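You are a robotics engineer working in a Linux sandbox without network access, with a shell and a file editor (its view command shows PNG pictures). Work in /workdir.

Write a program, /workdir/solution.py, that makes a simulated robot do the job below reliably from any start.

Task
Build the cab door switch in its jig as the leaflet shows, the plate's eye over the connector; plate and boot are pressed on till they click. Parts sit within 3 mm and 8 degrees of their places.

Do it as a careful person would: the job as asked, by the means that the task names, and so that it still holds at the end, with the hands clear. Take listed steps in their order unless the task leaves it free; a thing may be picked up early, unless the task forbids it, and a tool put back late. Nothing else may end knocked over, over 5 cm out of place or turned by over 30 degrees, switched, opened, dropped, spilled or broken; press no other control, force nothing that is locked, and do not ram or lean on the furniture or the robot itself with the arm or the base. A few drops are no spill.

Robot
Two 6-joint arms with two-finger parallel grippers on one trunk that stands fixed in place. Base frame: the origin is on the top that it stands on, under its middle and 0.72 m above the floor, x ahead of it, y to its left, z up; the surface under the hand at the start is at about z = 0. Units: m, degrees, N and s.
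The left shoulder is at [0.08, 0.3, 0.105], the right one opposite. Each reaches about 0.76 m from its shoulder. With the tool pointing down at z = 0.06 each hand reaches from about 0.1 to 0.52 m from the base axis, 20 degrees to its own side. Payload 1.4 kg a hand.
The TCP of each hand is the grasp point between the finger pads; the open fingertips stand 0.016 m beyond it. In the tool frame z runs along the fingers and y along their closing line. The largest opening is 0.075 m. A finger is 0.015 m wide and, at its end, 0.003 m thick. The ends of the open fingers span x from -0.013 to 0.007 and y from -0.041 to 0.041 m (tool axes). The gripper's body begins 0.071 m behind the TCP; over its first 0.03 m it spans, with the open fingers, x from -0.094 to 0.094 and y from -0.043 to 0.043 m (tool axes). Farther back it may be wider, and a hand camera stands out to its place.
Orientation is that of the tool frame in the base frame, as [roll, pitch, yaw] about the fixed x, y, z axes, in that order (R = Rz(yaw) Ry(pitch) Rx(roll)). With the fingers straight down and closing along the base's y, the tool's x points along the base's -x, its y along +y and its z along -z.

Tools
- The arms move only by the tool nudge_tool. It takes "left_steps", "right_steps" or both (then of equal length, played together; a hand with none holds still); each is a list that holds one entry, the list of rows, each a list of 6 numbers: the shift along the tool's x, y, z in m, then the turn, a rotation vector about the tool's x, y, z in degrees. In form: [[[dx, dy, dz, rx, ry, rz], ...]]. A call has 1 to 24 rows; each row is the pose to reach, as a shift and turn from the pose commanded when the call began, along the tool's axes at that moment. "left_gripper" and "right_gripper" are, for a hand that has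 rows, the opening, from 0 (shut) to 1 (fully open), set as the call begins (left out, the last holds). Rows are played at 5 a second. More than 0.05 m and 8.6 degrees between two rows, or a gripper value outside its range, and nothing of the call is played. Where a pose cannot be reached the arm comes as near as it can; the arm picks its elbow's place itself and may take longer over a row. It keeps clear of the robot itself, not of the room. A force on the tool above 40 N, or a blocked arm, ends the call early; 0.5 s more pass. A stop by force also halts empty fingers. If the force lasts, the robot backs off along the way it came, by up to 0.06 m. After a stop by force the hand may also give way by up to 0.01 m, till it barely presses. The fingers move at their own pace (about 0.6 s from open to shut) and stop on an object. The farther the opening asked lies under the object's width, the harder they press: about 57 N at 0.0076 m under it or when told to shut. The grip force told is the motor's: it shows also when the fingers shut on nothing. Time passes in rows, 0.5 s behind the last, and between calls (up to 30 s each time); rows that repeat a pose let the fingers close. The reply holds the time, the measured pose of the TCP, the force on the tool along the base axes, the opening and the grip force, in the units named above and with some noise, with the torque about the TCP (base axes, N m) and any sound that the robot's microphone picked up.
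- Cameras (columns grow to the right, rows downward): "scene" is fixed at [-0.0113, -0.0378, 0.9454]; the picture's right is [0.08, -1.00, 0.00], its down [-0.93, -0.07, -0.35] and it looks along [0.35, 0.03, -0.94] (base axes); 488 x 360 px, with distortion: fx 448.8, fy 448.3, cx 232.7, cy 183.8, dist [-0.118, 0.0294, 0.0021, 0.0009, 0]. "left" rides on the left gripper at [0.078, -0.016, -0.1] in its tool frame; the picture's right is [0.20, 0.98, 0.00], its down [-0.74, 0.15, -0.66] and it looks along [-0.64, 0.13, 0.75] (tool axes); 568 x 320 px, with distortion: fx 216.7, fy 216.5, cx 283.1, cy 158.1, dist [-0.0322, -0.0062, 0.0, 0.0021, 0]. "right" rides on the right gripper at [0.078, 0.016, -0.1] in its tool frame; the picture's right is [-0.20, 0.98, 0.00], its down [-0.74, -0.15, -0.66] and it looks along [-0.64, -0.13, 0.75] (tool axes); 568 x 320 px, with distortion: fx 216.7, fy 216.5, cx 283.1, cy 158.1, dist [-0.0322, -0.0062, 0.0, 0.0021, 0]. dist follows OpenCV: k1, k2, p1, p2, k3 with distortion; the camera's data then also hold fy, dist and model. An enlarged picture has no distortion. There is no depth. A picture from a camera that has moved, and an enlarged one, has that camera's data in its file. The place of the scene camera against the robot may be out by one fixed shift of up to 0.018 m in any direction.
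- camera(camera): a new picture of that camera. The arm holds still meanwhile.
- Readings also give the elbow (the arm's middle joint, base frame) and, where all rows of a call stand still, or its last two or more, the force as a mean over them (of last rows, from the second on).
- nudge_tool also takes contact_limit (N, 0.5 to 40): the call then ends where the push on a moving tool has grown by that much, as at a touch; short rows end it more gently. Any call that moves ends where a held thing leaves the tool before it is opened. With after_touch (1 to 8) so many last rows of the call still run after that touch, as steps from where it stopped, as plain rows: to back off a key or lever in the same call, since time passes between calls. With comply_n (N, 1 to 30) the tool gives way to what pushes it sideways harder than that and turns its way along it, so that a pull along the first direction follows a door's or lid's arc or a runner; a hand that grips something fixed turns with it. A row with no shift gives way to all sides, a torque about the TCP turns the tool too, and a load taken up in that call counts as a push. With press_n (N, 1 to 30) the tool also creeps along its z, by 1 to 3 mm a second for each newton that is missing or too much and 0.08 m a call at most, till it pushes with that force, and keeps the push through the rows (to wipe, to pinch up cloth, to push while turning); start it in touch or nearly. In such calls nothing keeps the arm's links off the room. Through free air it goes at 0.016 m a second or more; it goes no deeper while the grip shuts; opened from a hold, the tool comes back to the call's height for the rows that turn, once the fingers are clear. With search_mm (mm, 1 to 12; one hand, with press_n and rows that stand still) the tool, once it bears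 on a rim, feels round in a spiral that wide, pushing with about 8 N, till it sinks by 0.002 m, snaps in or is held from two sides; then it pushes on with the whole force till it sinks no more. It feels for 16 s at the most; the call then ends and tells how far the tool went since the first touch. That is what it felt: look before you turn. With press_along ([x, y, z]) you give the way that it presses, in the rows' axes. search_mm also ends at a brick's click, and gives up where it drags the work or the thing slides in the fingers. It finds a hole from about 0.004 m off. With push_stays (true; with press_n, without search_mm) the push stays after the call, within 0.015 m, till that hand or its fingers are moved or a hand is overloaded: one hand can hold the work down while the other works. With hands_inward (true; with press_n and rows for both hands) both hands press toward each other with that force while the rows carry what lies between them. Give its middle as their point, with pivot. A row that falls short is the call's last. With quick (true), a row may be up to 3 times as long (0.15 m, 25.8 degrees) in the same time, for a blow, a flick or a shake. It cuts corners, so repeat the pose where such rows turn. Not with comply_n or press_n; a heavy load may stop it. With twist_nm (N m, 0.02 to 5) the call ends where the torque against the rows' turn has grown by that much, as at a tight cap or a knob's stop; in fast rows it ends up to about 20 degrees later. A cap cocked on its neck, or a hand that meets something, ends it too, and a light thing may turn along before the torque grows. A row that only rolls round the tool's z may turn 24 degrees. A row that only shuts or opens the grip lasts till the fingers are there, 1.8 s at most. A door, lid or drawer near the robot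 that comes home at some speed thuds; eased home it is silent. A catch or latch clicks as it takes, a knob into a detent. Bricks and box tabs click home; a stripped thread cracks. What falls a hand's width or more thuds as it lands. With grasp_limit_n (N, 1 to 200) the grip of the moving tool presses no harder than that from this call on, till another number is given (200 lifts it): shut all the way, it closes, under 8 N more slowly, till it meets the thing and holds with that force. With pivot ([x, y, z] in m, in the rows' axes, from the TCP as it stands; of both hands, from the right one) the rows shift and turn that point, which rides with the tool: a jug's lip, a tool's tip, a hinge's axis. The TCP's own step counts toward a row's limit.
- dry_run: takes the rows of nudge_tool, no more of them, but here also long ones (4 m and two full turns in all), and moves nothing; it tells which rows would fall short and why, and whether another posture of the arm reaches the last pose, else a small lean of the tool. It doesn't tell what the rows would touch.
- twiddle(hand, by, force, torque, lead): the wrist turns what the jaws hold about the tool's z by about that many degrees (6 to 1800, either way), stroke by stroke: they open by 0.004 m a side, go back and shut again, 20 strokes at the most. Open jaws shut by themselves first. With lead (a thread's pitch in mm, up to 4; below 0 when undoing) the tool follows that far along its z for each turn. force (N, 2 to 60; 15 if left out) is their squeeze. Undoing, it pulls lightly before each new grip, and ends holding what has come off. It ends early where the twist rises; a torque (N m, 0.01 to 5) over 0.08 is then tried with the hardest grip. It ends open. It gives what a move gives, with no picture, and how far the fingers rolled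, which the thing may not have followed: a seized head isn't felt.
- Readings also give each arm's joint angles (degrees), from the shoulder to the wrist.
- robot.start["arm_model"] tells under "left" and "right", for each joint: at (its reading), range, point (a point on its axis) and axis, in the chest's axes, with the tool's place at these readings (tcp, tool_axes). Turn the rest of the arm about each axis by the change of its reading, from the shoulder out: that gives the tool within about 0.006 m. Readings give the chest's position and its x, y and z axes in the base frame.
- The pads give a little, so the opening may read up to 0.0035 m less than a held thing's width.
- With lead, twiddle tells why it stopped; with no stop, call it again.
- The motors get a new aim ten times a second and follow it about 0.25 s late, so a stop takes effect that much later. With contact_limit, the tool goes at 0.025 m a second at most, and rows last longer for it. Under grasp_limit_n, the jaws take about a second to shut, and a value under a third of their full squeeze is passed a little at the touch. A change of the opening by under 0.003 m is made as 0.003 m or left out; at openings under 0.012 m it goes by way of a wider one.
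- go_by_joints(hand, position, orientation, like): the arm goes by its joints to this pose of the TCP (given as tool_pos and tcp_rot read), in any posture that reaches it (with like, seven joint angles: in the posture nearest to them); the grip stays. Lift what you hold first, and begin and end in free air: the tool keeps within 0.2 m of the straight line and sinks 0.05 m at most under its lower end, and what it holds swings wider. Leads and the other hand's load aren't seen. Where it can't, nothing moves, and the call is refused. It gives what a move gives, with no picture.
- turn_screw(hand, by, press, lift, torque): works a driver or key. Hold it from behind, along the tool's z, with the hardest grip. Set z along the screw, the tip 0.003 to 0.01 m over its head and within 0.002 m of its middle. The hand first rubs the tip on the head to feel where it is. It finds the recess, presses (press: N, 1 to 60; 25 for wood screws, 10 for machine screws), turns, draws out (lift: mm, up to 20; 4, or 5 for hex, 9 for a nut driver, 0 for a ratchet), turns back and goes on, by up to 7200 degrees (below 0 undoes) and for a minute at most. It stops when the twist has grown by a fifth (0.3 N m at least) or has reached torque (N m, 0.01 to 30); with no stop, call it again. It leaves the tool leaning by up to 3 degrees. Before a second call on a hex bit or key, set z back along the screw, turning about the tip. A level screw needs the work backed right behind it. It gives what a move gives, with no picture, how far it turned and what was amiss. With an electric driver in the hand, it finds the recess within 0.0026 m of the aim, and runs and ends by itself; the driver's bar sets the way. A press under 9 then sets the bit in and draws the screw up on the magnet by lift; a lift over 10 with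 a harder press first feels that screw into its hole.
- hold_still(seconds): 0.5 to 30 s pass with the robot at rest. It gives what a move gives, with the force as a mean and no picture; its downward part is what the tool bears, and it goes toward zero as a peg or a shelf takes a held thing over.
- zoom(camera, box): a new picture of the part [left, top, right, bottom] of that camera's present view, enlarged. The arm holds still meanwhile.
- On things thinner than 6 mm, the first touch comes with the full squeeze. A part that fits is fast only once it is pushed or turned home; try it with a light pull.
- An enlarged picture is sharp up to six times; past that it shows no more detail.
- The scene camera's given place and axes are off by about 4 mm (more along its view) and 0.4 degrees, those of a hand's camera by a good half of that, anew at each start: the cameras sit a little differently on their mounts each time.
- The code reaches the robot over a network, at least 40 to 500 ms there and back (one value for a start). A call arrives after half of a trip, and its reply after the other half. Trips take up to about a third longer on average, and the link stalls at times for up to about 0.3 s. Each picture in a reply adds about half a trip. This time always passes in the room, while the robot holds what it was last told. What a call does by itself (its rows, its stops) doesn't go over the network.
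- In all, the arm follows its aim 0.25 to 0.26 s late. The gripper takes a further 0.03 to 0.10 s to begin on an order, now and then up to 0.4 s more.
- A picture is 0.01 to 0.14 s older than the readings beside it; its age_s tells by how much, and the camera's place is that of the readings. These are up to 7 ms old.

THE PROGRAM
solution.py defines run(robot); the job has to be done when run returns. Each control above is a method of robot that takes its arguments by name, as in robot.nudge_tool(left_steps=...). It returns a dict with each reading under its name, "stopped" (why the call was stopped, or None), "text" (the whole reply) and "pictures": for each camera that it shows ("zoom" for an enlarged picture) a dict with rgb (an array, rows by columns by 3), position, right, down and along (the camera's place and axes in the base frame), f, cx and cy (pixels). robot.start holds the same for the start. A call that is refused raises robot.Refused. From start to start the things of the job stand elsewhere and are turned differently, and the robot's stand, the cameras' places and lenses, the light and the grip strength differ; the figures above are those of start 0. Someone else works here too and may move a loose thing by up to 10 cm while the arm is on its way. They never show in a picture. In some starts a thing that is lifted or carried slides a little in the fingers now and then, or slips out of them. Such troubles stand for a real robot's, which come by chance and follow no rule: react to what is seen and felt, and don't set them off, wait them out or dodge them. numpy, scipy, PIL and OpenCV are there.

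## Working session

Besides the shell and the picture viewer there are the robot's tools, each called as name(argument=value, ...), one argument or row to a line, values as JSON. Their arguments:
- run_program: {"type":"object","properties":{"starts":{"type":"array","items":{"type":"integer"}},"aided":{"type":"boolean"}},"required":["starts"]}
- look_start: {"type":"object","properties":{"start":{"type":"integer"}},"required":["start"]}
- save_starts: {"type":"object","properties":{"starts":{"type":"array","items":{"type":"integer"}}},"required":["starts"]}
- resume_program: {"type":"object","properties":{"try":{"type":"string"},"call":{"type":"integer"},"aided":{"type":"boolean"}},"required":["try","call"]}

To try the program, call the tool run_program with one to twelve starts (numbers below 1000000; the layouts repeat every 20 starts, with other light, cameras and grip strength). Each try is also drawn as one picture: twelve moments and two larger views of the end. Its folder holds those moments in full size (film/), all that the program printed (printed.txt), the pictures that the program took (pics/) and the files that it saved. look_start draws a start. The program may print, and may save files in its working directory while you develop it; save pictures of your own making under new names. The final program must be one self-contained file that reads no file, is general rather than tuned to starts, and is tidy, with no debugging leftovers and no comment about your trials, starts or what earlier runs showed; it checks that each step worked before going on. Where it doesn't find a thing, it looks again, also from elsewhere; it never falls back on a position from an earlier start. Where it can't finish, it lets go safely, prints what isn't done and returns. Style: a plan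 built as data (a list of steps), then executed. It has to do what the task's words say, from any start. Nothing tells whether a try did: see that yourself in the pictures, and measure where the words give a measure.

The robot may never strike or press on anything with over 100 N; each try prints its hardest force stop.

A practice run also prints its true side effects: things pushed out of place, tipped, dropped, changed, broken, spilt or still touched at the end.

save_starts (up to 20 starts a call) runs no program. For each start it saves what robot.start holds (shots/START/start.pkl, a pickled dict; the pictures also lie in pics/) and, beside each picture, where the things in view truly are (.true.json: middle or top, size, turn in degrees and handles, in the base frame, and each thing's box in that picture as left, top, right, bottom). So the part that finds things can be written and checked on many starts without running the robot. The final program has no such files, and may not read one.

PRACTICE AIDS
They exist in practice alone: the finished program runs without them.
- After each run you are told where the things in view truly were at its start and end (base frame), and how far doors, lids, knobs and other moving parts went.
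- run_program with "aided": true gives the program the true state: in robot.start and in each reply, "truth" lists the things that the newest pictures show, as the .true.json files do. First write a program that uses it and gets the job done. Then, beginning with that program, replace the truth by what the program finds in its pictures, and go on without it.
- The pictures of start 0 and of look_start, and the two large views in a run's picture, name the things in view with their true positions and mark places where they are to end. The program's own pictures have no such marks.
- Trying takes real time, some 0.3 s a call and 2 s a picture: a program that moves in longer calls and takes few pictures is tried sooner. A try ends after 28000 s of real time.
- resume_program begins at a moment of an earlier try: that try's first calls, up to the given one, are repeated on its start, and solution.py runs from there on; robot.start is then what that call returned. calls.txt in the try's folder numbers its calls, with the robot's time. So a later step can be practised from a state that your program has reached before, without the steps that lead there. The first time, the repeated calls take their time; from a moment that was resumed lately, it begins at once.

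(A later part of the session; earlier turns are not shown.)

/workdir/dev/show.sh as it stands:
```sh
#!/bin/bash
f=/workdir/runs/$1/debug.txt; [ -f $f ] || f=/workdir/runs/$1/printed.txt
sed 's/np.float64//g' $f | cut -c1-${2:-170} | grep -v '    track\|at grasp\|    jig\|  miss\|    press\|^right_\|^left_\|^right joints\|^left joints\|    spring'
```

```bash
cd /workdir && wc -l src/*.py && bash dev/show.sh 026_start167 170 | head -150
```

```text
    98 src/a_geometry.py
   107 src/b_shapes.py
   232 src/c_fit.py
   200 src/d_parts.py
   315 src/e_arm.py
   188 src/f_find.py
   299 src/g_bench.py
   518 src/h_job.py
    51 src/i_plan.py
  2008 total
find the jig 0.0 0.0
measure the arms against the jig 43.6 28.1
  leaflet 0.412 -0.035 0.37 1169 0.0
  leaflet 0.407 -0.045 0.39 1053 0.0
find the parts 65.6 83.9
  candidates housing [(0.65, [350.0, -76.0, -1.0], 1), (0.37, [350.0, -76.0, -1.0], 1)]
  candidates spring [(0.81, [297.0, 110.0, -1.0], 2), (0.43, [184.0, 54.0, 19.0], 89)]
  candidates plunger [(0.76, [169.0, -138.0, -1.0], 1), (0.34, [395.0, 344.0, -0.0], 0)]
  candidates plate [(0.62, [119.0, 224.0, 10.0], 2), (0.34, [121.0, 224.0, 11.0], 12)]
  candidates boot [(0.8, [79.0, -51.0, -4.0], 2), (0.24, [134.0, 150.0, 10.0], 1)]
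put the housing into the pocket 65.6 83.9
  examine housing []
  the housing is not where it was seen
  candidates housing [(0.0, [376.0, 5.0, 15.0], 89), (0.0, [376.0, 5.0, 15.0], 89)]
  candidates housing []
  candidates housing []
  candidates housing [(0.59, [374.0, 13.0, 1.0], 1), (0.51, [375.0, 12.0, 36.0], 179)]
  candidates housing []
  candidates housing []
  candidates housing [(0.59, [374.0, 13.0, 1.0], 1), (0.44, [365.0, 20.0, 34.0], 177)]
  examine housing [(0.65, [374.0, 15.0, -1.0], 1, 72), (0.4, [374.0, 16.0, 34.0], 179, 72)]
  examine housing [(0.75, [374.0, 15.0, 1.0], 1, 72), (0.56, [373.0, 15.0, 37.0], 179, 72)]
grasp housing right 0.47 [371.  16.  40.] tilt 12 head -198
  opening 27.2 34.0
  watch 0.61 [181. 215. 142.] 40
  fit housing 0.62 361 [(0.62), (0.6)] [ 0.5 -0.5  2.  -0.4 -0.4  0.1]
  fit housing 0.71 362 [(0.71), (0.7)] [-0.3  0.2 -0.   0.3  0.4  0. ]
  dipped [-0.3 -0.6 -1.5  0.1  0.5 -0.1] [-0.6 -0.4  0.6]
  lowered [ 0.4 -0.3 -0.1 -0.3  0.2 -0. ] [1.1 0.8 3.9]
  fit housing 0.59 417 [(0.59), (0.59)] [ 0.2 -0.   0.2  0.9 -0.5  0.1]
sits housing [ 0.2 -0.   0.2  0.9 -0.5  0.1] False
put the spring into the bore 242.3 226.6
  examine spring [(0.69, [297.0, 108.0, -3.0], 1, -4), (0.37, [285.0, 109.0, 6.0], 91, 179)]
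  examine spring [(0.8, [296.0, 107.0, -5.0], 2, 0), (0.31, [310.0, 99.0, 8.0], 89, 149)]
grasp spring left 0.06 [295. 107.  28.] tilt 0 head -45
  opening 13.2 13.4
  watch 0.72 [ 233. -132.  158.] 40
  fit spring 0.49 74 [(0.49), (0.34)] [-0.2  0.2  5.5 -2.5 -0.8 -0. ]
  fit spring 0.62 76 [(0.62), (0.46)] [ 0.9 -0.7 -2.   1.8  1.   0. ]
  fit spring 0.64 75 [(0.64), (0.47)] [-0.1  0.1  0.8 -1.8 -0.9 -0. ]
  dipped [-1.8  1.9 -7.6 -0.1  0.1 -0. ] [-0.1  0.3  0.7]
sits spring [0. 0. 0. 0. 0. 0.] False
put the plunger on the spring 279.1 295.2
  examine plunger [(0.75, [171.0, -139.0, 2.0], 1, 4)]
  examine plunger [(0.8, [171.0, -139.0, 2.0], 1, 4)]
grasp plunger right 0.05 [ 170. -139.   37.] tilt 0 head 60
  opening 11.2 12.0
  watch 0.75 [131. 193. 142.] 40
  fit plunger 0.64 149 [(0.64), (0.58)] [ 0.8  1.5 -0.5  0.8  0.1  0. ]
  fit plunger 0.63 146 [(0.58), (0.56)] [ 0.3 -0.3  0.4  0.3 -0.1 -0. ]
  fit plunger 0.52 148 [(0.48), (0.47)] [-0.1 -0.2 -0.1 -0.6  0.6  0. ]
  dipped [ 0.5 -2.4 -6.1 -1.6  1.  -0. ] [-0.9 -1.1 -0.3]
  fit plunger 0.78 116 [(0.68), (0.68)] [-0.9  0.3  1.1 -0.8 -0.1 -0. ]
sits plunger [-0.9  0.3  1.1 -0.8 -0.1 -0. ] False
put the plate on, its eye over the connector 347.1 333.1
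  examine plate [(0.79, [123.0, 221.0, 12.0], 14, -91), (0.45, [123.0, 221.0, 13.0], 168, -91)]
  examine plate [(0.87, [125.0, 220.0, 12.0], 14, -91), (0.57, [126.0, 227.0, 25.0], 14, -93)]
grasp plate left 6.51 [133. 221.  31.] tilt 40 head -150
  draw out [58. 16.  0.] 1.1275744820455098
  examine plate [(0.76, [117.0, 212.0, 12.0], 16, -87), (0.26, [124.0, 221.0, 33.0], 170, -94)]
  examine plate [(0.86, [120.0, 210.0, 13.0], 18, -87), (0.54, [120.0, 213.0, 28.0], 178, -87)]
grasp plate left 6.77 [128. 213.  31.] tilt 40 head -135
   dry left (row 18: the arm would meet the robot's body; short by 0.009 m and 0.0 degrees; no clear posture reaches the last pose from here; 
  the left hand was held up on its way
  examine plate [(0.59, [119.0, 210.0, 12.0], 18, -87)]
  examine plate [(0.64, [119.0, 209.0, 12.0], 18, -87), (0.0, [119.0, 209.0, 11.0], 174, -87)]
grasp plate left 6.78 [128. 210.  30.] tilt 40 head -150
  draw out [52. 30.  0.] 2.391122481190406
  examine plate [(0.77, [120.0, 214.0, 12.0], 15, -87), (0.41, [120.0, 214.0, 12.0], 15, 93)]
  examine plate [(0.87, [123.0, 212.0, 13.0], 17, -87), (0.58, [123.0, 212.0, 12.0], 174, -87)]
grasp plate left 6.61 [132. 219.  30.] tilt 48 head -111
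  the plate is no longer under the hand
  examine plate [(0.62, [122.0, 212.0, 12.0], 17, -87), (0.0, [121.0, 212.0, 6.0], 173, -86)]
  examine plate [(0.69, [123.0, 211.0, 12.0], 18, -87), (0.0, [122.0, 211.0, 9.0], 175, -87)]
grasp plate left 6.61 [131. 212.  30.] tilt 40 head -150
  draw out [-42. -42.   0.] 5.018670342776262
  examine plate [(0.77, [114.0, 207.0, 14.0], 14, -85), (0.58, [114.0, 207.0, 18.0], 168, -85)]
  examine plate [(0.84, [115.0, 206.0, 14.0], 15, -86), (0.7, [114.0, 207.0, 18.0], 168, -85)]
grasp plate left 6.97 [122. 206.  32.] tilt 40 head -150
  draw out [-30. -52.   0.] 3.5641103568184396
  examine plate [(0.73, [108.0, 187.0, 15.0], 23, -125), (0.46, [107.0, 187.0, 15.0], 166, -125)]
  examine plate [(0.81, [108.0, 187.0, 17.0], 24, -124), (0.58, [108.0, 187.0, 19.0], 158, -124)]
grasp plate left 6.57 [ 98. 186.  36.] tilt 32 head -21
   dry left (row 17: the arm would meet the robot's body; short by 0.003 m and 0.0 degrees; no clear posture reaches the last pose from here)
  the left hand was held up on its way
  examine plate [(0.77, [107.0, 189.0, 16.0], 23, -125), (0.53, [109.0, 194.0, 6.0], 163, -125)]
  examine plate [(0.84, [108.0, 189.0, 16.0], 24, -125), (0.63, [109.0, 189.0, 16.0], 165, -125)]
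grasp plate left 6.77 [ 99. 186.  35.] tilt 32 head -6
   dry left (row 9: the arm would meet the robot's body; short by 0.004 m and 0.0 degrees; no clear posture reaches the last pose from here)
  the left hand was held up on its way
  examine plate [(0.77, [108.0, 190.0, 16.0], 23, -124), (0.52, [109.0, 193.0, 6.0], 163, -125)]
  examine plate [(0.84, [108.0, 189.0, 16.0], 23, -125), (0.61, [108.0, 191.0, 12.0], 15, -122)]
grasp plate left 6.76 [101. 183.  34.] tilt 32 head 24
   dry left (row 8: the arm would meet the robot's body; short by 0.015 m and 0.0 degrees; no clear posture reaches the last pose from here; i
  the left hand was held up on its way
  examine plate [(0.82, [108.0, 189.0, 17.0], 24, -125), (0.79, [103.0, 185.0, 21.0], 7, -126)]
  examine plate [(0.89, [109.0, 189.0, 16.0], 24, -124), (0.87, [103.0, 185.0, 21.0], 7, -126)]
grasp plate left 6.74 [100. 184.  35.] tilt 32 head 9
   dry left (row 9: the arm would meet the robot's body; short by 0.017 m and 0.0 degrees; no clear posture reaches the last pose from here)
  the left hand was held up on its way
  examine plate [(0.61, [108.0, 187.0, 18.0], 24, -125)]
  examine plate [(0.7, [109.0, 186.0, 18.0], 25, -125), (0.29, [105.0, 184.0, 8.0], 167, -124)]
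grasp plate left 6.53 [113. 186.  37.] tilt 32 head -144
   dry left (row 12: the arm would meet the robot's body; short by 0.006 m and 0.0 degrees; no clear posture reaches the last pose from here; 
  the left hand was held up on its way
  examine plate [(0.6, [108.0, 187.0, 18.0], 24, -125)]
  examine plate [(0.69, [109.0, 186.0, 18.0], 24, -124), (0.35, [111.0, 186.0, 24.0], 25, -39)]
grasp plate left 6.55 [112. 188.  37.] tilt 32 head -129
   dry left (row 13: the arm would meet the robot's body; short by 0.005 m and 0.0 degrees; no clear posture reaches the last pose from here; 
  the left hand was held up on its way
  examine plate [(0.7, [107.0, 188.0, 17.0], 24, -125), (0.31, [107.0, 190.0, 20.0], 166, -122)]
  examine plate [(0.78, [108.0, 187.0, 18.0], 25, -124), (0.33, [107.0, 190.0, 20.0], 166, -122)]
grasp plate left 6.61 [112. 186.  36.] tilt 32 head -159
   !! left None row 21 (row 21: the arm would meet the robot's body; short by 0.004 m and 1.0 degrees)
  draw out [-58. -16.   0.] 3.9551570582594753
   !! left None row 8 (row 8: the arm would meet the robot's body; short by 0.004 m and 0.0 degrees)
  examine plate []
  the plate is not where it was seen
  candidates plate []
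  candidates plate []
  candidates plate [(0.61, [95.0, 180.0, 11.0], 14), (0.28, [103.0, 186.0, 21.0], 13)]
  candidates plate []
  candidates plate []
  candidates plate []
  candidates plate [(0.6, [95.0, 180.0, 11.0], 14), (0.24, [103.0, 186.0, 21.0], 13)]
  examine plate [(0.83, [101.0, 179.0, 17.0], 24, -110), (0.73, [101.0, 179.0, 18.0], 163, -111)]
  examine plate [(0.87, [101.0, 179.0, 17.0], 24, -110), (0.8, [101.0, 179.0, 18.0], 159, -110)]
grasp plate left 6.29 [ 93. 178.  36.] tilt 25 head 0
   dry left (row 8: the arm would meet the robot's body; short by 0.008 m and 4.0 degrees; no clear posture reaches the last pose from here)
  the left hand was held up on its way
Not done: put the plate on, its eye over the connector; press the plate till it clicks; put the boot on; press the boot till it clicks; take the hands away.
```

```bash
cd /workdir && cat src/h_job.py
```

```text
# ---------------------------------------------------------------- picking up and putting in

PITCHES = np.array([0, -12, 12, -22, 25, -29, 33, 40, 45]) * DEG
REGRASP = 3.0   # the cost of laying a part down and taking it anew
RIM = np.array([(x, y, 15) for x, y in rectangle((-36, 40), (-30, 30))]) * MM


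@dataclass
class Grasp:
    place: np.ndarray     # the part on the bench
    tool: np.ndarray
    point: np.ndarray     # where the fingers take the part, in its own frame
    cost: float
    arm: Arm = None
    opening: float = 0.075    # zero where the shut fingers only hook into the part


def spins(part, count):
    return [pose(R=turn(2 * np.pi * k / count * Z)) for k in range(count if part.round else 1)]


def facing(part, T, like):
    return with_spin(T, like) if part.round else T


def pinch(part, place, side, pitch):
    """The grasp that closes along a direction, as deep as the ground under the part allows."""
    down = unit(side * side[2] - Z)
    R = axes_along(down, side) @ turn(-pitch * Y)
    tool = pose(apply(place, part.grip * Z) - 0.011 * R[:, 2], R)
    spare = apply(tool, hand_points(round(part.width / MM)))[:16, 2].min() - apply(place, part.shape.corners)[:, 2].min() - 0.001
    return Grasp(place, shifted(tool, max(-spare, 0) / down[2] * down), part.grip * Z, (pitch / (40 * DEG)) ** 2)


def grips(part, place):
    """The ways to take a part as it lies."""
    ends = [place, place @ pose(2 * part.shape.middle, turn(np.pi * X))] if part is SPRING else [place]
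    for pitch, T in itertools.product(PITCHES, ends):
        axis = T[:3, 2]
        if not part.round:
            sides = [T[:3, :3] @ side * way for side in part.sides for way in (1, -1)]
        elif abs(axis[2]) < 0.7:
            sides = [unit(np.cross(axis, Z)) * way for way in (1, -1)]
        else:
            axis = np.sign(axis[2]) * Z
            sides = [hand_axes(heading * DEG)[:, 1] for heading in range(0, 360, 15) if axis[2] > 0 or part is not SPRING]
        for side in sides:
            if abs(side[2]) < 0.5:
                yield pinch(part, pose(T[:3, 3], axes_along(axis, side)) if part.round else T, side, pitch)


def hooks(place):
    """The ways to set the corner of the shut fingers into the collar of the plate."""
    for heading, pitch, roll in itertools.product(range(0, 360, 15), (25, 40), (0, -20, 20, -32, 32, -42, 42)):
        R, rim = hand_axes(heading * DEG, pitch * DEG, roll * DEG), 0.0075 * Z
        yield Grasp(place, pose(apply(place, rim) - 0.0133 * R[:, 2], R), rim, 2 * REGRASP + 0.01 * abs(roll), opening=0)


def releases(part, hold):
    """The ways to let a held part go on the bench: a cost, the pose that it settles in, and the hand's pose.

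    Where the hand cannot lay the part flat, it may stand it on an edge from which it tips the right way.
    """
    corners, hand = part.shape.corners, hand_points(round(part.width / MM) + 12)
    for rest, spin, way in itertools.product(part.rests, spins(part, 2), (1, -1)):
        place = part.resting([rest])[0] @ spin
        side = way * (place @ inv(hold))[:3, 1]
        for tilt in np.arange(0, 80 if abs(side[2]) < 0.3 else 0, 3) * DEG:
            T = pose(R=turn(tilt * side)) @ place
            edge = corners[apply(T, corners)[:, 2].argmin()]
            T = shifted(T, apply(place, edge) * [1, 1, 0] - apply(T, edge))
            lever, tool = T[:3, :3] @ (part.shape.middle - edge), T @ inv(hold)
            if tilt > 0 and lever @ np.cross(Z, side) < 0.22 * lever[2]:
                break
            heights, pitch = apply(tool, hand)[:, 2], angle(tool[:3, 2], -Z)
            if heights[:32].min() > -0.002 and heights[32:].min() > 0.004 and pitch < 66 * DEG:
                quarters = round(angle(place[:3, 2], Z) / (np.pi / 2))
                yield REGRASP * (1 + quarters) + tilt / (80 * DEG) + (pitch / (70 * DEG)) ** 2, place, tool
                break


class Job(Bench):
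    """Builds the switch."""

    def __init__(self, robot):
        super().__init__(robot)
        self.clicked = set()
        self.known_prospects = {}
        self.trail = np.zeros(3)   # where the part now wanted was last known to be
        self.aside = 1

    def seat(self, part, height):
        return shifted(self.jig @ (POCKET if part is HOUSING else self.built[HOUSING]), height * Z)

    def blockers(self, but=None):
        return [(shape, T, 0.5 * MM) for shape, T in self.things(but)] + [arm.blocker() for arm in self.arms]

    # Choosing how to take a part

    def placing(self, arm, part, hold):
        """The cost of the best way to put in a part that is held so, and its pose as it begins to enter."""
        options = []
        for spin in spins(part, 12):
            entry = self.seat(part, part.mouth) @ spin
            tools = [shifted(entry, rise * Z) @ inv(hold) for rise in (0.015, part.release + part.spare - part.mouth)]
            options.append((sum(self.effort(arm, tool, part.width + 0.008, part) for tool in tools), entry))
        return min(options, key=first)

    def prospects(self, arm, part, hold):
        """What it costs to put in a part that is held so, and what it costs to lay it down and take it anew."""
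        key = (arm.side, part.name, *hold.round(3).ravel())
        if key not in self.known_prospects:
            self.known_prospects[key] = self.placing(arm, part, hold)[0], min([4 * REGRASP] + [way[0] for way in releases(part, hold)])
        return self.known_prospects[key]

    def choose(self, part, place, arms):
        """The grasp that is easiest to take and to go on from; for a plate that is hemmed in, a hook."""
        best = Grasp(place, place @ pose(R=hand_axes(0)), part.grip * Z, np.inf, arms[0])
        for grasp, arm in itertools.product(grips(part, place), arms):
            tool, cost = grasp.tool, grasp.cost + 0.3 * abs(grasp.tool[1, 3] - arm.base[1])
            if cost > best.cost or self.gaps(tool, part.width + 0.003, [(part.shape, grasp.place)]).min() < 0:
                continue
            cost, opening = min((cost + extra + self.effort(arm, tool, part.width + room, part), part.width + room)
                                for room, extra in ((0.018, 0), (0.01, 0.4)))
            if cost < best.cost:
                cost += min(self.prospects(arm, part, inv(tool) @ grasp.place))
                best = min(best, replace(grasp, cost=cost, arm=arm, opening=opening), key=by_cost)
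        for hook, arm in itertools.product(hooks(place) if part is PLATE and place[2, 2] > 0.9 else [], arms):
            if hook.cost < best.cost:
                best = min(best, replace(hook, cost=hook.cost + self.effort(arm, hook.tool, 0, part), arm=arm), key=by_cost)
        return best

    def best_release(self, arm):
        """Where to lay the held part down so that it is easy to take again and put in; also the hand's pose there."""
        part, options = arm.part, []
        handy = (arm.carried[:3, 3] + self.jig[:3, 3]) / 2 * [1, 1, 0]
        spots = sorted(self.bare_spots(), key=lambda spot: np.linalg.norm(spot - handy))[:12:3]
        ways = distinct(part, [(-cost, place, tool) for cost, place, tool in releases(part, arm.hold)], 2)
        for (k, spot), (value, place, tool), yaw in itertools.product(enumerate(spots), ways, range(0, 360, 30)):
            at = pose(spot, turn(yaw * DEG * Z))
            if arm.joints_for(shifted(at @ tool, 0.03 * Z)) is not None:
                options.append((self.effort(arm, at @ tool, part.width + 0.012) + 0.1 * k - value, at @ place, at @ tool))
        options = sorted((option for option in options if np.isfinite(option[0])), key=first)
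        if not options:
            raise Trouble(f"there is no room to lay the {part.name} down")
        best = (np.inf, *options[0][1:])
        for cost, place, tool in options[:24]:
            if cost < best[0] - 0.5:
                best = min(best, (cost + self.choose(part, place, self.arms).cost, place, tool), key=first)
        return best

    # Picking up

    def close_look(self, arm, part, reach):
        view = arm.look_at(apply(self.loose[part], part.shape.corners), reach)
        view.blockers = self.blockers(part)
        return view

    def examine(self, part, grasp):
        """Looks at a loose part from two places near by, and gives what they show of its pose."""
        arm, heading = grasp.arm, bearing(grasp.tool[:3, 1]) - np.pi / 2
        lean = turn_vector(grasp.tool[:3, :3] @ hand_axes(heading).T)
        axes = [turn(share * lean) @ hand_axes(heading) for share in (0, 0.5, 1)]
        self.aside, views, found = -self.aside, [], []
        for aside, height, reach, least in ((0.055, 0.085, 0.022, LIKELY - 0.08), (0, 0.065, 0, LIKELY)):
            middle = apply(self.loose[part], part.shape.middle)
            self.trail = middle * [1, 1, 0]
            tools = [pose(middle + way * aside * R[:, 1] - height * R[:, 2], R) for R in axes for way in (self.aside, -self.aside)]
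            self.go_and_look(arm, tools)
            views.append(self.close_look(arm, part, 0.022 + reach))
            level = views[-1].on_level(views[-1].project(middle), 0.01)[0] * [1, 1, 0]
            cells = np.unique([level + (x, y, 0) for x, y in rectangle((-reach, reach), (-reach, reach))], axis=0)
            found += self.spot(part, views[-1], part.rests, cells)
            known = refit(part, views[-1], self.loose[part], 0.012, (-4, 0, 4))
            found.append((known[0] + 0.1, known[1].pose))
            rated = self.weighed(part, cross_check(part, views, found))
            print('  examine',part.name,[(round(float(v),2),(T[:3,3]/MM).round().tolist(),round(angle(T[:3,2],Z)/DEG),round(bearing(T[:3,0])/DEG)) for v,T in distinct(part,rated,2)])
            value, self.loose[part] = max(rated + [(0, self.loose[part])],
                                          key=lambda item: item[0] + 0.1 * alike(part, item[1], self.loose[part]))
            if value < least:
                self.let_downs.append((part, self.loose.pop(part)))
                raise Trouble(f"the {part.name} is not where it was seen")
        raised = self.fixture_gap(apply(self.loose[part], part.shape.corners)).min() < 0.006
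        spread = np.array([15, 15, 12 if raised else 3, 8, 8, 10]) * STEP
        belief = Belief(self.loose[part], np.diag(spread ** 2), views[0].camera)
        for view in views:
            self.track(part, belief, view, 0.012)
        return belief

    def track(self, part, belief, view, reach):
        """Sharpens the belief by one more view; tells whether that showed the part."""
        value, fit = refit(part, view, belief.pose, reach, (-4, 0, 4))
        before, shown = belief.pose, value > 0.3 or fit.score > 0.65
        if shown:
            fit.pose = facing(part, fit.pose, belief.pose)
            belief.add(fit, view)
            self.loose[part] = belief.pose
        print('    track',round(value,2),round(fit.score,2),(difference(belief.pose,before)/STEP).round(1))
        return shown

    def pick(self, part):
        """Takes a part up, or at least draws it to where it can be taken; gives the arm that did so."""
        if part not in self.loose:
            self.search(part, self.trail)
        grasp = self.choose(part, self.loose[part], self.arms)
        belief = self.examine(part, grasp)
        grasp, best = (self.choose(part, belief.pose, arms) for arms in ([grasp.arm], self.arms))
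        if best.cost < grasp.cost - 1:
            belief = self.examine(part, best)
            grasp = self.choose(part, belief.pose, [best.arm])
        print('grasp',part.name,grasp.arm.side,round(grasp.cost,2),(grasp.tool[:3,3]/MM).round(),'tilt',round(angle(grasp.tool[:3,2],-Z)/DEG),'head',round(bearing(grasp.tool[:3,1])/DEG-90))
        if not np.isfinite(grasp.cost):
            raise Trouble(f"the {part.name} lies out of reach")
        belief.pose = self.loose[part] = grasp.place
        grasp.arm.mishaps.append(grasp.tool)
        self.reach_for(part, grasp, belief)
        (self.close_on if grasp.opening else self.draw_out)(part, grasp)
        grasp.arm.mishaps.pop()
        return grasp.arm

    def reach_for(self, part, grasp, belief):
        """Brings the open fingers down round the part, looking at it on the way."""
        arm, point = grasp.arm, grasp.point
        above = apply(inv(grasp.tool) @ grasp.place, part.shape.corners)[:, 2].min() - TIP - 0.012
        self.travel(arm, grasp.tool @ pose(above * Z), grasp.opening)
        if arm.objection(arm.line(grasp.tool @ pose(-0.002 * Z), arm.joints)):
            raise Trouble(f"the {arm.side} arm cannot get at the {part.name} this way")
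        for back in (above + 0.007, above / 2, 0, 0, 0, 0, 0):
            if not self.track(part, belief, self.close_look(arm, part, 0.01), 0.007) and back < above / 2:
                raise Trouble(f"the {part.name} is no longer under the hand")
            goal = shifted(grasp.tool, apply(belief.pose, point) - apply(grasp.place, point))
            miss = difference(inv(goal) @ arm.tool, np.eye(4)) / STEP
            print('  at grasp',miss.round(1),arm.force)
            if np.all(np.abs(miss) < [2.2, 2.0, 2.2, 4, 4, 4]):
                return
            arm.glide(goal @ pose(back * Z), contact_limit=14)
        if np.any(np.abs(miss) > [3.5, 3.5, 4, 6, 6, 6]):
            raise Trouble(f"the fingers do not get round the {part.name}")

    def close_on(self, part, grasp):
        """Shuts the fingers, which bring the part square between them, and lifts it."""
        arm = grasp.arm
        hold = inv(arm.tool) @ self.loose[part]
        side = unit(Y - hold[1, 2] * hold[:3, 2]) if part.round else (hold @ inv(grasp.place) @ grasp.tool)[:3, 1]
        R = turn_onto(side, Y) @ hold[:3, :3]
        hold = pose(apply(hold, grasp.point) * [1, 0, 1] - R @ grasp.point, R)
        arm.grip(0, part.squeeze)
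        print('  opening',round(arm.opening/MM,1),arm.reply[arm.side+'_grasp_force'])
        if not 0.6 * part.width < arm.opening < part.width + 0.003:
            raise Trouble(f"the fingers did not close squarely on the {part.name}")
        arm.part, arm.hold, arm.span = part, hold, arm.opening
        del self.loose[part]
        arm.glide(shifted(arm.tool, 0.03 * Z))

    def draw_out(self, part, hook):
        """Slides a part over free bench with the fingertips that are hooked into it."""
        arm, place = hook.arm, self.loose[part]

        def cost(shift):
            middle = (place[:3, 3] + shift) * [1, 1, 0] + 0.004 * Z
            if min(shape.gap_to(apply(inv(T), [middle]))[0] for shape, T in self.things(part) + self.walls) < 0.024:
                return np.inf
            return self.effort(arm, shifted(arm.tool, shift), 0, part) + self.choose(part, shifted(place, shift), self.arms).cost
        shift = min((turn(way * DEG * Z) @ (0.06 * X) for way in range(0, 360, 15)), key=cost)
        print('  draw out',(shift/MM).round(),cost(shift))
        self.loose[part] = shifted(place, shift)
        arm.glide(shifted(arm.tool, shift), 0.004)
        self.let_go(arm)

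    # Letting go

    def let_go(self, arm):
        """Opens the fingers a little and draws them off."""
        part, arm.part = arm.part, None
        if part is not None:
            arm.grip(arm.span + 0.014)
        arm.glide(shifted(arm.tool, 0.045 * unit(Z - arm.tool[:3, 2])))

    def set_down(self, arm):
        cost, place, tool = self.best_release(arm)
        print('set down',arm.part.name,round(cost,2),(place[:3,3]/MM).round(),round(bearing(place[:3,0])/DEG),round(angle(place[:3,2],Z)/DEG),'from',round(angle((tool@arm.hold)[:3,2],Z)/DEG),'pitch',round(angle(tool[:3,2],-Z)/DEG))
        self.park(self.other(arm))
        self.travel(arm, shifted(tool, 0.02 * Z))
        arm.glide(shifted(tool, -0.002 * Z), 0.003)
        self.loose[arm.part] = place
        self.let_go(arm)

    # Seeing at the jig

    def watch(self, arm, *busy):
        """Brings the free hand's camera to look at the jig from the side, clear of the other arm and these poses of it."""
        other, options = self.other(arm), []
        balls = [other.balls(joints) for joints in (other.joints, *map(other.nearest, busy))]
        for azimuth, distance, pitch in itertools.product(np.arange(50, 165, 10) * DEG, (0.28, 0.32, 0.36), (40, 28, 15)):
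            R = hand_axes(np.pi + arm.sign * azimuth, pitch * DEG)
            eye = self.jig[:3, 3] + 0.05 * Z + distance * np.array([np.cos(azimuth), arm.sign * np.sin(azimuth), 0.42])
            tool = pose(eye - R @ arm.mount[:3, 3], R)
            cost = 2 * distance + 0.5 * (azimuth - 105 * DEG) ** 2 + 0.01 * (40 - pitch)
            options.append((cost + self.effort(arm, tool, 0.075, others=[*balls, balls[-1] + [0, 0.02 * arm.sign, 0]], margin=0.02), tool))
        for cost, tool in sorted(options, key=first)[:6]:
            print('  watch',round(cost,2),(tool[:3,3]/MM).round(),round(angle(tool[:3,2],-Z)/DEG))
            if cost < 4 and (np.abs(difference(tool, arm.tool) / STEP).max() < 20 or self.gets_to(arm, tool, 0.075)):
                return
        self.park(arm)

    def jig_view(self, arm, part, place):
        """A picture of the jig and a part at it, if it shows the jig; the arm's pose is put right by that."""
        view = arm.look_at(np.vstack([apply(place, part.shape.corners), apply(self.jig, RIM)]), 0.01)
        view.blockers = self.blockers(part)[1:] + [(part.shape, place, 2 * MM)]
        spread, fit = np.array([3, 3, 3, 1, 1, 1]) * STEP, Fit(self.jig)
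        for reach in (0.005, 0.02):
            for start in [self.jig] + [T for _, T in scan(JIG, [view], [self.jig], slides(reach))]:
                fit = max(fit, fit_shape(JIG, [view], start, spread, (3, 2, 1.2, 0.7, 0.5), self.jig), key=lambda f: f.score)
            if fit.score > 0.6:
                break
        print('    jig',arm.side,round(fit.score,2),fit.seen,(difference(fit.pose,self.jig)/STEP).round(1))
        if fit.score < 0.45 or fit.seen < 60:
            return []
        correction = self.jig @ inv(fit.pose)
        arm.fix, view.camera = correction @ arm.fix, correction @ view.camera
        return [view]

    def fit_at_jig(self, part, views, guess, starts, spread):
        """The rating and the best fit of the part from any of the starts."""
        for view in views:
            view.blockers = self.blockers(part)
        seen = [part.seen_in(view, guess[:3, 3]) for view in views]
        fits = [fit_shape(part.shape, seen, T, spread, (3, 2, 1.2, 0.7, 0.5)) for T in starts]
        rated = [(max([0] + [rating(part, view, fit) for view in views]), fit) for fit in fits]
        value, fit = max(rated, key=lambda item: item[0] + item[1].score - 8 * np.linalg.norm(difference(item[1].pose, guess)[:3]))
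        fit.pose = facing(part, fit.pose, guess)
        print('  fit',part.name,round(fit.score,2),fit.seen,[round(rating(part,view,fit),2) for view in views],(difference(fit.pose,guess)/STEP).round(1))
        return value, fit

    def measure(self, arm):
        """Finds with both cameras how the part sits in the fingers, in which it may have slid or turned."""
        part = arm.part
        views = self.jig_view(arm, part, arm.carried)
        views += self.jig_view(self.other(arm), part, arm.carried)
        for view in views:
            view.blockers = self.blockers()
        pads = arm.tool @ pose(0.011 * Z)
        poses = [pads @ pose(R=turn(a * DEG * Y)) @ inv(pads) @ arm.carried for a in range(-20, 21, 4)]
        seen = [part.seen_in(view, pads[:3, 3]) for view in views]
        starts = [arm.carried] + [T for _, T in scan(part.shape, seen, poses, slides(0.01, pads[:3, [0, 2]].T))]
        axes = np.kron(np.eye(2), pads[:3, :3])
        spread = axes @ np.diag(1 / (np.array([2.5, 1.2, 2.5, 2, 4, 2]) * STEP) ** 2) @ axes.T
        fit = self.fit_at_jig(part, views, arm.carried, starts, spread)[1]
        if fit.score < 0.35:
            raise Trouble(f"the {part.name} cannot be made out in the fingers")
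        arm.hold = inv(arm.tool) @ fit.pose

    def look_down(self, arm):
        """Brings a hand's camera to look steeply down on the jig, and the other's to look from the side."""
        heading = bearing(self.jig[:3, 3] - arm.base)
        self.go_and_look(arm, [pose(self.jig[:3, 3] + 0.115 * Z, hand_axes(heading + a * DEG)) for a in (0, -30, 30)])
        self.watch(self.other(arm))

    def locate(self, part):
        """How far a part that has been let go is from its seat, or None if the cameras do not show it there."""
        seat = self.seat(part, part.seat)
        views = [view for arm in self.arms for view in self.jig_view(arm, part, seat)]
        if part is SPRING:
            return np.zeros(6) if any(shows_spring(view, self.seat(part, 0)) for view in views) else None
        starts = [shifted(seat, rise * MM * Z) for rise in (0, -3, 3, 6, 9)]
        value, fit = self.fit_at_jig(part, views, seat, starts, np.array([1.5, 1.5, 3, 3, 3, 3]) * STEP)
        off = difference(fit.pose, seat)
        limits = np.array([3, 3, 2.5, 4, 4, 6] if part is HOUSING else [3.5, 3.5, 3.5 if part is PLUNGER else 11, 12, 12, 9])
        return off if value > 0.36 and np.all(np.abs(off) < limits * STEP) and off[2] > -0.003 else None

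    def sits(self, part, arm):
        """Tells whether a part sits in its place, looking again from above if it does not seem to."""
        off = self.locate(part)
        if off is None:
            self.look_down(arm)
            off = self.locate(part)
        print('sits',part.name,None if off is None else (off/STEP).round(1),arm.heard_click)
        self.built.pop(part, None)
        if off is None:
            self.trail = self.jig[:3, 3]
            return False
        play = off * [1, 1, 0, 0, 0, 1] if part is HOUSING else np.zeros(6)
        self.built[part] = inv(self.jig) @ moved(self.seat(part, part.seat), play)
        flush = part is PLATE and off[2] < 0.0015 and np.abs(off[3:5]).max() < 2 * DEG
        if flush or arm.heard_click and off[2] < 0.003:
            self.clicked.add(part)
        return True

    # Putting in

    def align(self, arm, entry):
        """Brings the held part to hang where the shoulder alone will lower it into its entry."""
        measured = True
        for attempt in range(14):
            there = arm.tool_at(arm.lowered(arm.joints, entry[2, 3])) @ arm.hold
            goal = facing(arm.part, entry, there)
            miss, gap = difference(goal, there) / STEP, arm.carried[2, 3] - entry[2, 3]
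            print('  miss',miss.round(1),'gap',round(gap/MM,1),measured)
            if np.linalg.norm(miss[:2]) < 0.8 + 0.07 * attempt and np.abs(miss[3:]).max() < 2 and 0.003 < gap < 0.016:
                if measured:
                    return
                self.measure(arm)
                measured = True
            else:
                joints = arm.lowered(arm.nearest(goal @ inv(arm.hold), arm.joints), entry[2, 3] + 0.009)
                swing = np.linalg.norm(arm.jacobian(arm.joints)[:2], axis=0) + 0.02
                which = np.abs(joints - arm.joints) * swing > 0.35 * MM
                arm.land(joints, which | [False, True, False, False, False, False])
                measured = False
        raise Trouble(f"the {arm.part.name} could not be lined up")

    def lower(self, arm, entry, height):
        """Dips the part into its entry and lowers it; tells whether it got down to the height."""
        for _ in range(3):
            arm.follow(np.linspace(arm.joints, arm.lowered(arm.joints, entry[2, 3] - 0.005), 8)[1:])
            print('  dipped',(difference(arm.carried,facing(arm.part,entry,arm.carried))/STEP).round(1),arm.force)
            if arm.carried[2, 3] < entry[2, 3] - 0.0015 or arm.force[2] > 4:
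                break
        goal = facing(arm.part, shifted(entry, (height - entry[2, 3]) * Z), arm.carried)
        for _ in range(2):
            if height + 0.0015 < arm.carried[2, 3] < entry[2, 3] - 0.0015:
                arm.glide(goal @ inv(arm.hold), 0.0025)
                print('  lowered',(difference(arm.carried,goal)/STEP).round(1),arm.force)
        return arm.carried[2, 3] < height + 0.0035

    def put_in(self, arm):
        part = arm.part
        entry = self.placing(arm, part, arm.hold)[1]
        self.travel(arm, shifted(entry, 0.015 * Z) @ inv(arm.hold))
        self.watch(self.other(arm), shifted(entry, (part.release - part.mouth) * Z) @ inv(arm.hold))
        for attempt in range(3):
            self.measure(arm)
            entry = facing(part, entry, arm.carried)
            for height in np.linspace(part.release, part.release + part.spare, 5):
                tool = shifted(entry, (height - part.mouth) * Z) @ inv(arm.hold)
                if self.gaps(tool, part.width, self.things()).min() > 0.002:
                    break
            if self.effort(arm, tool, part.width) > 2 * REGRASP:
                raise Trouble(f"the {part.name} has moved too far in the fingers")
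            self.align(arm, entry)
            if self.lower(arm, entry, entry[2, 3] + height - part.mouth):
                return
            arm.glide(shifted(entry, 0.012 * Z) @ inv(arm.hold))
        raise Trouble(f"the {part.name} does not go in")

    def install(self, part):
        """Takes a part, puts it in, lets go and looks whether it sits there."""
        for arm in self.arms:
            arm.heard_click = False
        if part not in self.loose and np.linalg.norm((self.trail - self.jig[:3, 3])[:2]) < 0.05:
            arm = min(self.arms, key=lambda arm: np.linalg.norm(arm.tool[:3, 3] - self.trail))
            self.look_down(arm)
            if self.sits(part, arm):
                return
        for _ in range(5):
            arm = self.pick(part)
            if arm.part is None:
                continue
            straight_in, anew = self.prospects(arm, part, arm.hold)
            if straight_in < min(anew, 2 * REGRASP) + 1.5:
                break
            self.set_down(arm)
        else:
            raise Trouble(f"no grasp was found with which the {part.name} can be put in")
        self.put_in(arm)
        if part.push:
            arm.press(arm.carried[:3, 3], part.push, 0.006)
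        self.let_go(arm)
        if not self.sits(part, arm):
            raise Trouble(f"the {part.name} does not sit in its place")

    def press_home(self, part, opening, height):
        """Presses a part down with the fingertips, this far apart and at this height on it, till it clicks."""
        if part not in self.built:
            self.install(part)
        if part in self.clicked:
            return
        point = apply(self.seat(part, part.seat), height * Z)
        headings = range(0, 360, 15) if part.round else bearing(self.jig[:3, 0]) / DEG + np.array([0, 180])
        tools = [pose(point + TIP * Z, hand_axes(heading * DEG)) for heading in headings]
        arm, tool = min(itertools.product(self.arms, tools), key=lambda pair: self.effort(*pair, opening, part)
                        + np.linalg.norm(difference(pair[0].tool, pair[1])[:3]))
        other = self.other(arm)
        if arm.room(arm.nearest(tool), opening, [other.balls(other.joints)])[-1] < ROOM:
            self.park(other)
        self.travel(arm, shifted(tool, (part.shape.corners[:, 2].max() - height + 0.012) * Z), opening)
        self.watch(other, tool)
        for _ in range(4):
            self.jig_view(arm, part, self.seat(part, part.seat))
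            if np.linalg.norm(difference(tool, arm.tool)[:2]) < 0.0012:
                break
            arm.land(arm.nearest(pose([*tool[:2, 3], arm.tool[2, 3]], tool[:3, :3]), arm.joints))
        arm.heard_click = False
        arm.glide(tool, 0.003)
        print('  touch',(difference(arm.tool,tool)/STEP).round(1),arm.force)
        arm.press(point, 34, 0.012)
        self.let_go(arm)
        if not self.sits(part, arm) or part not in self.clicked:
            raise Trouble(f"the {part.name} has not clicked home")

    def stand_clear(self):
        for arm in self.arms:
            self.park(arm)

    def recover(self, trouble):
        """Gets both hands up and empty."""
        if isinstance(trouble, Slip):
            self.trail = trouble.place
        for arm in self.arms:
            if arm.part is None and arm.opening < 0.04:
                arm.grip(arm.opening + 0.008)
            if arm.tool[2, 3] < 0.11:
                arm.glide(shifted(arm.tool, 0.04 * Z))
        for arm in self.arms:
            if arm.part is not None:
                self.set_down(arm)
```

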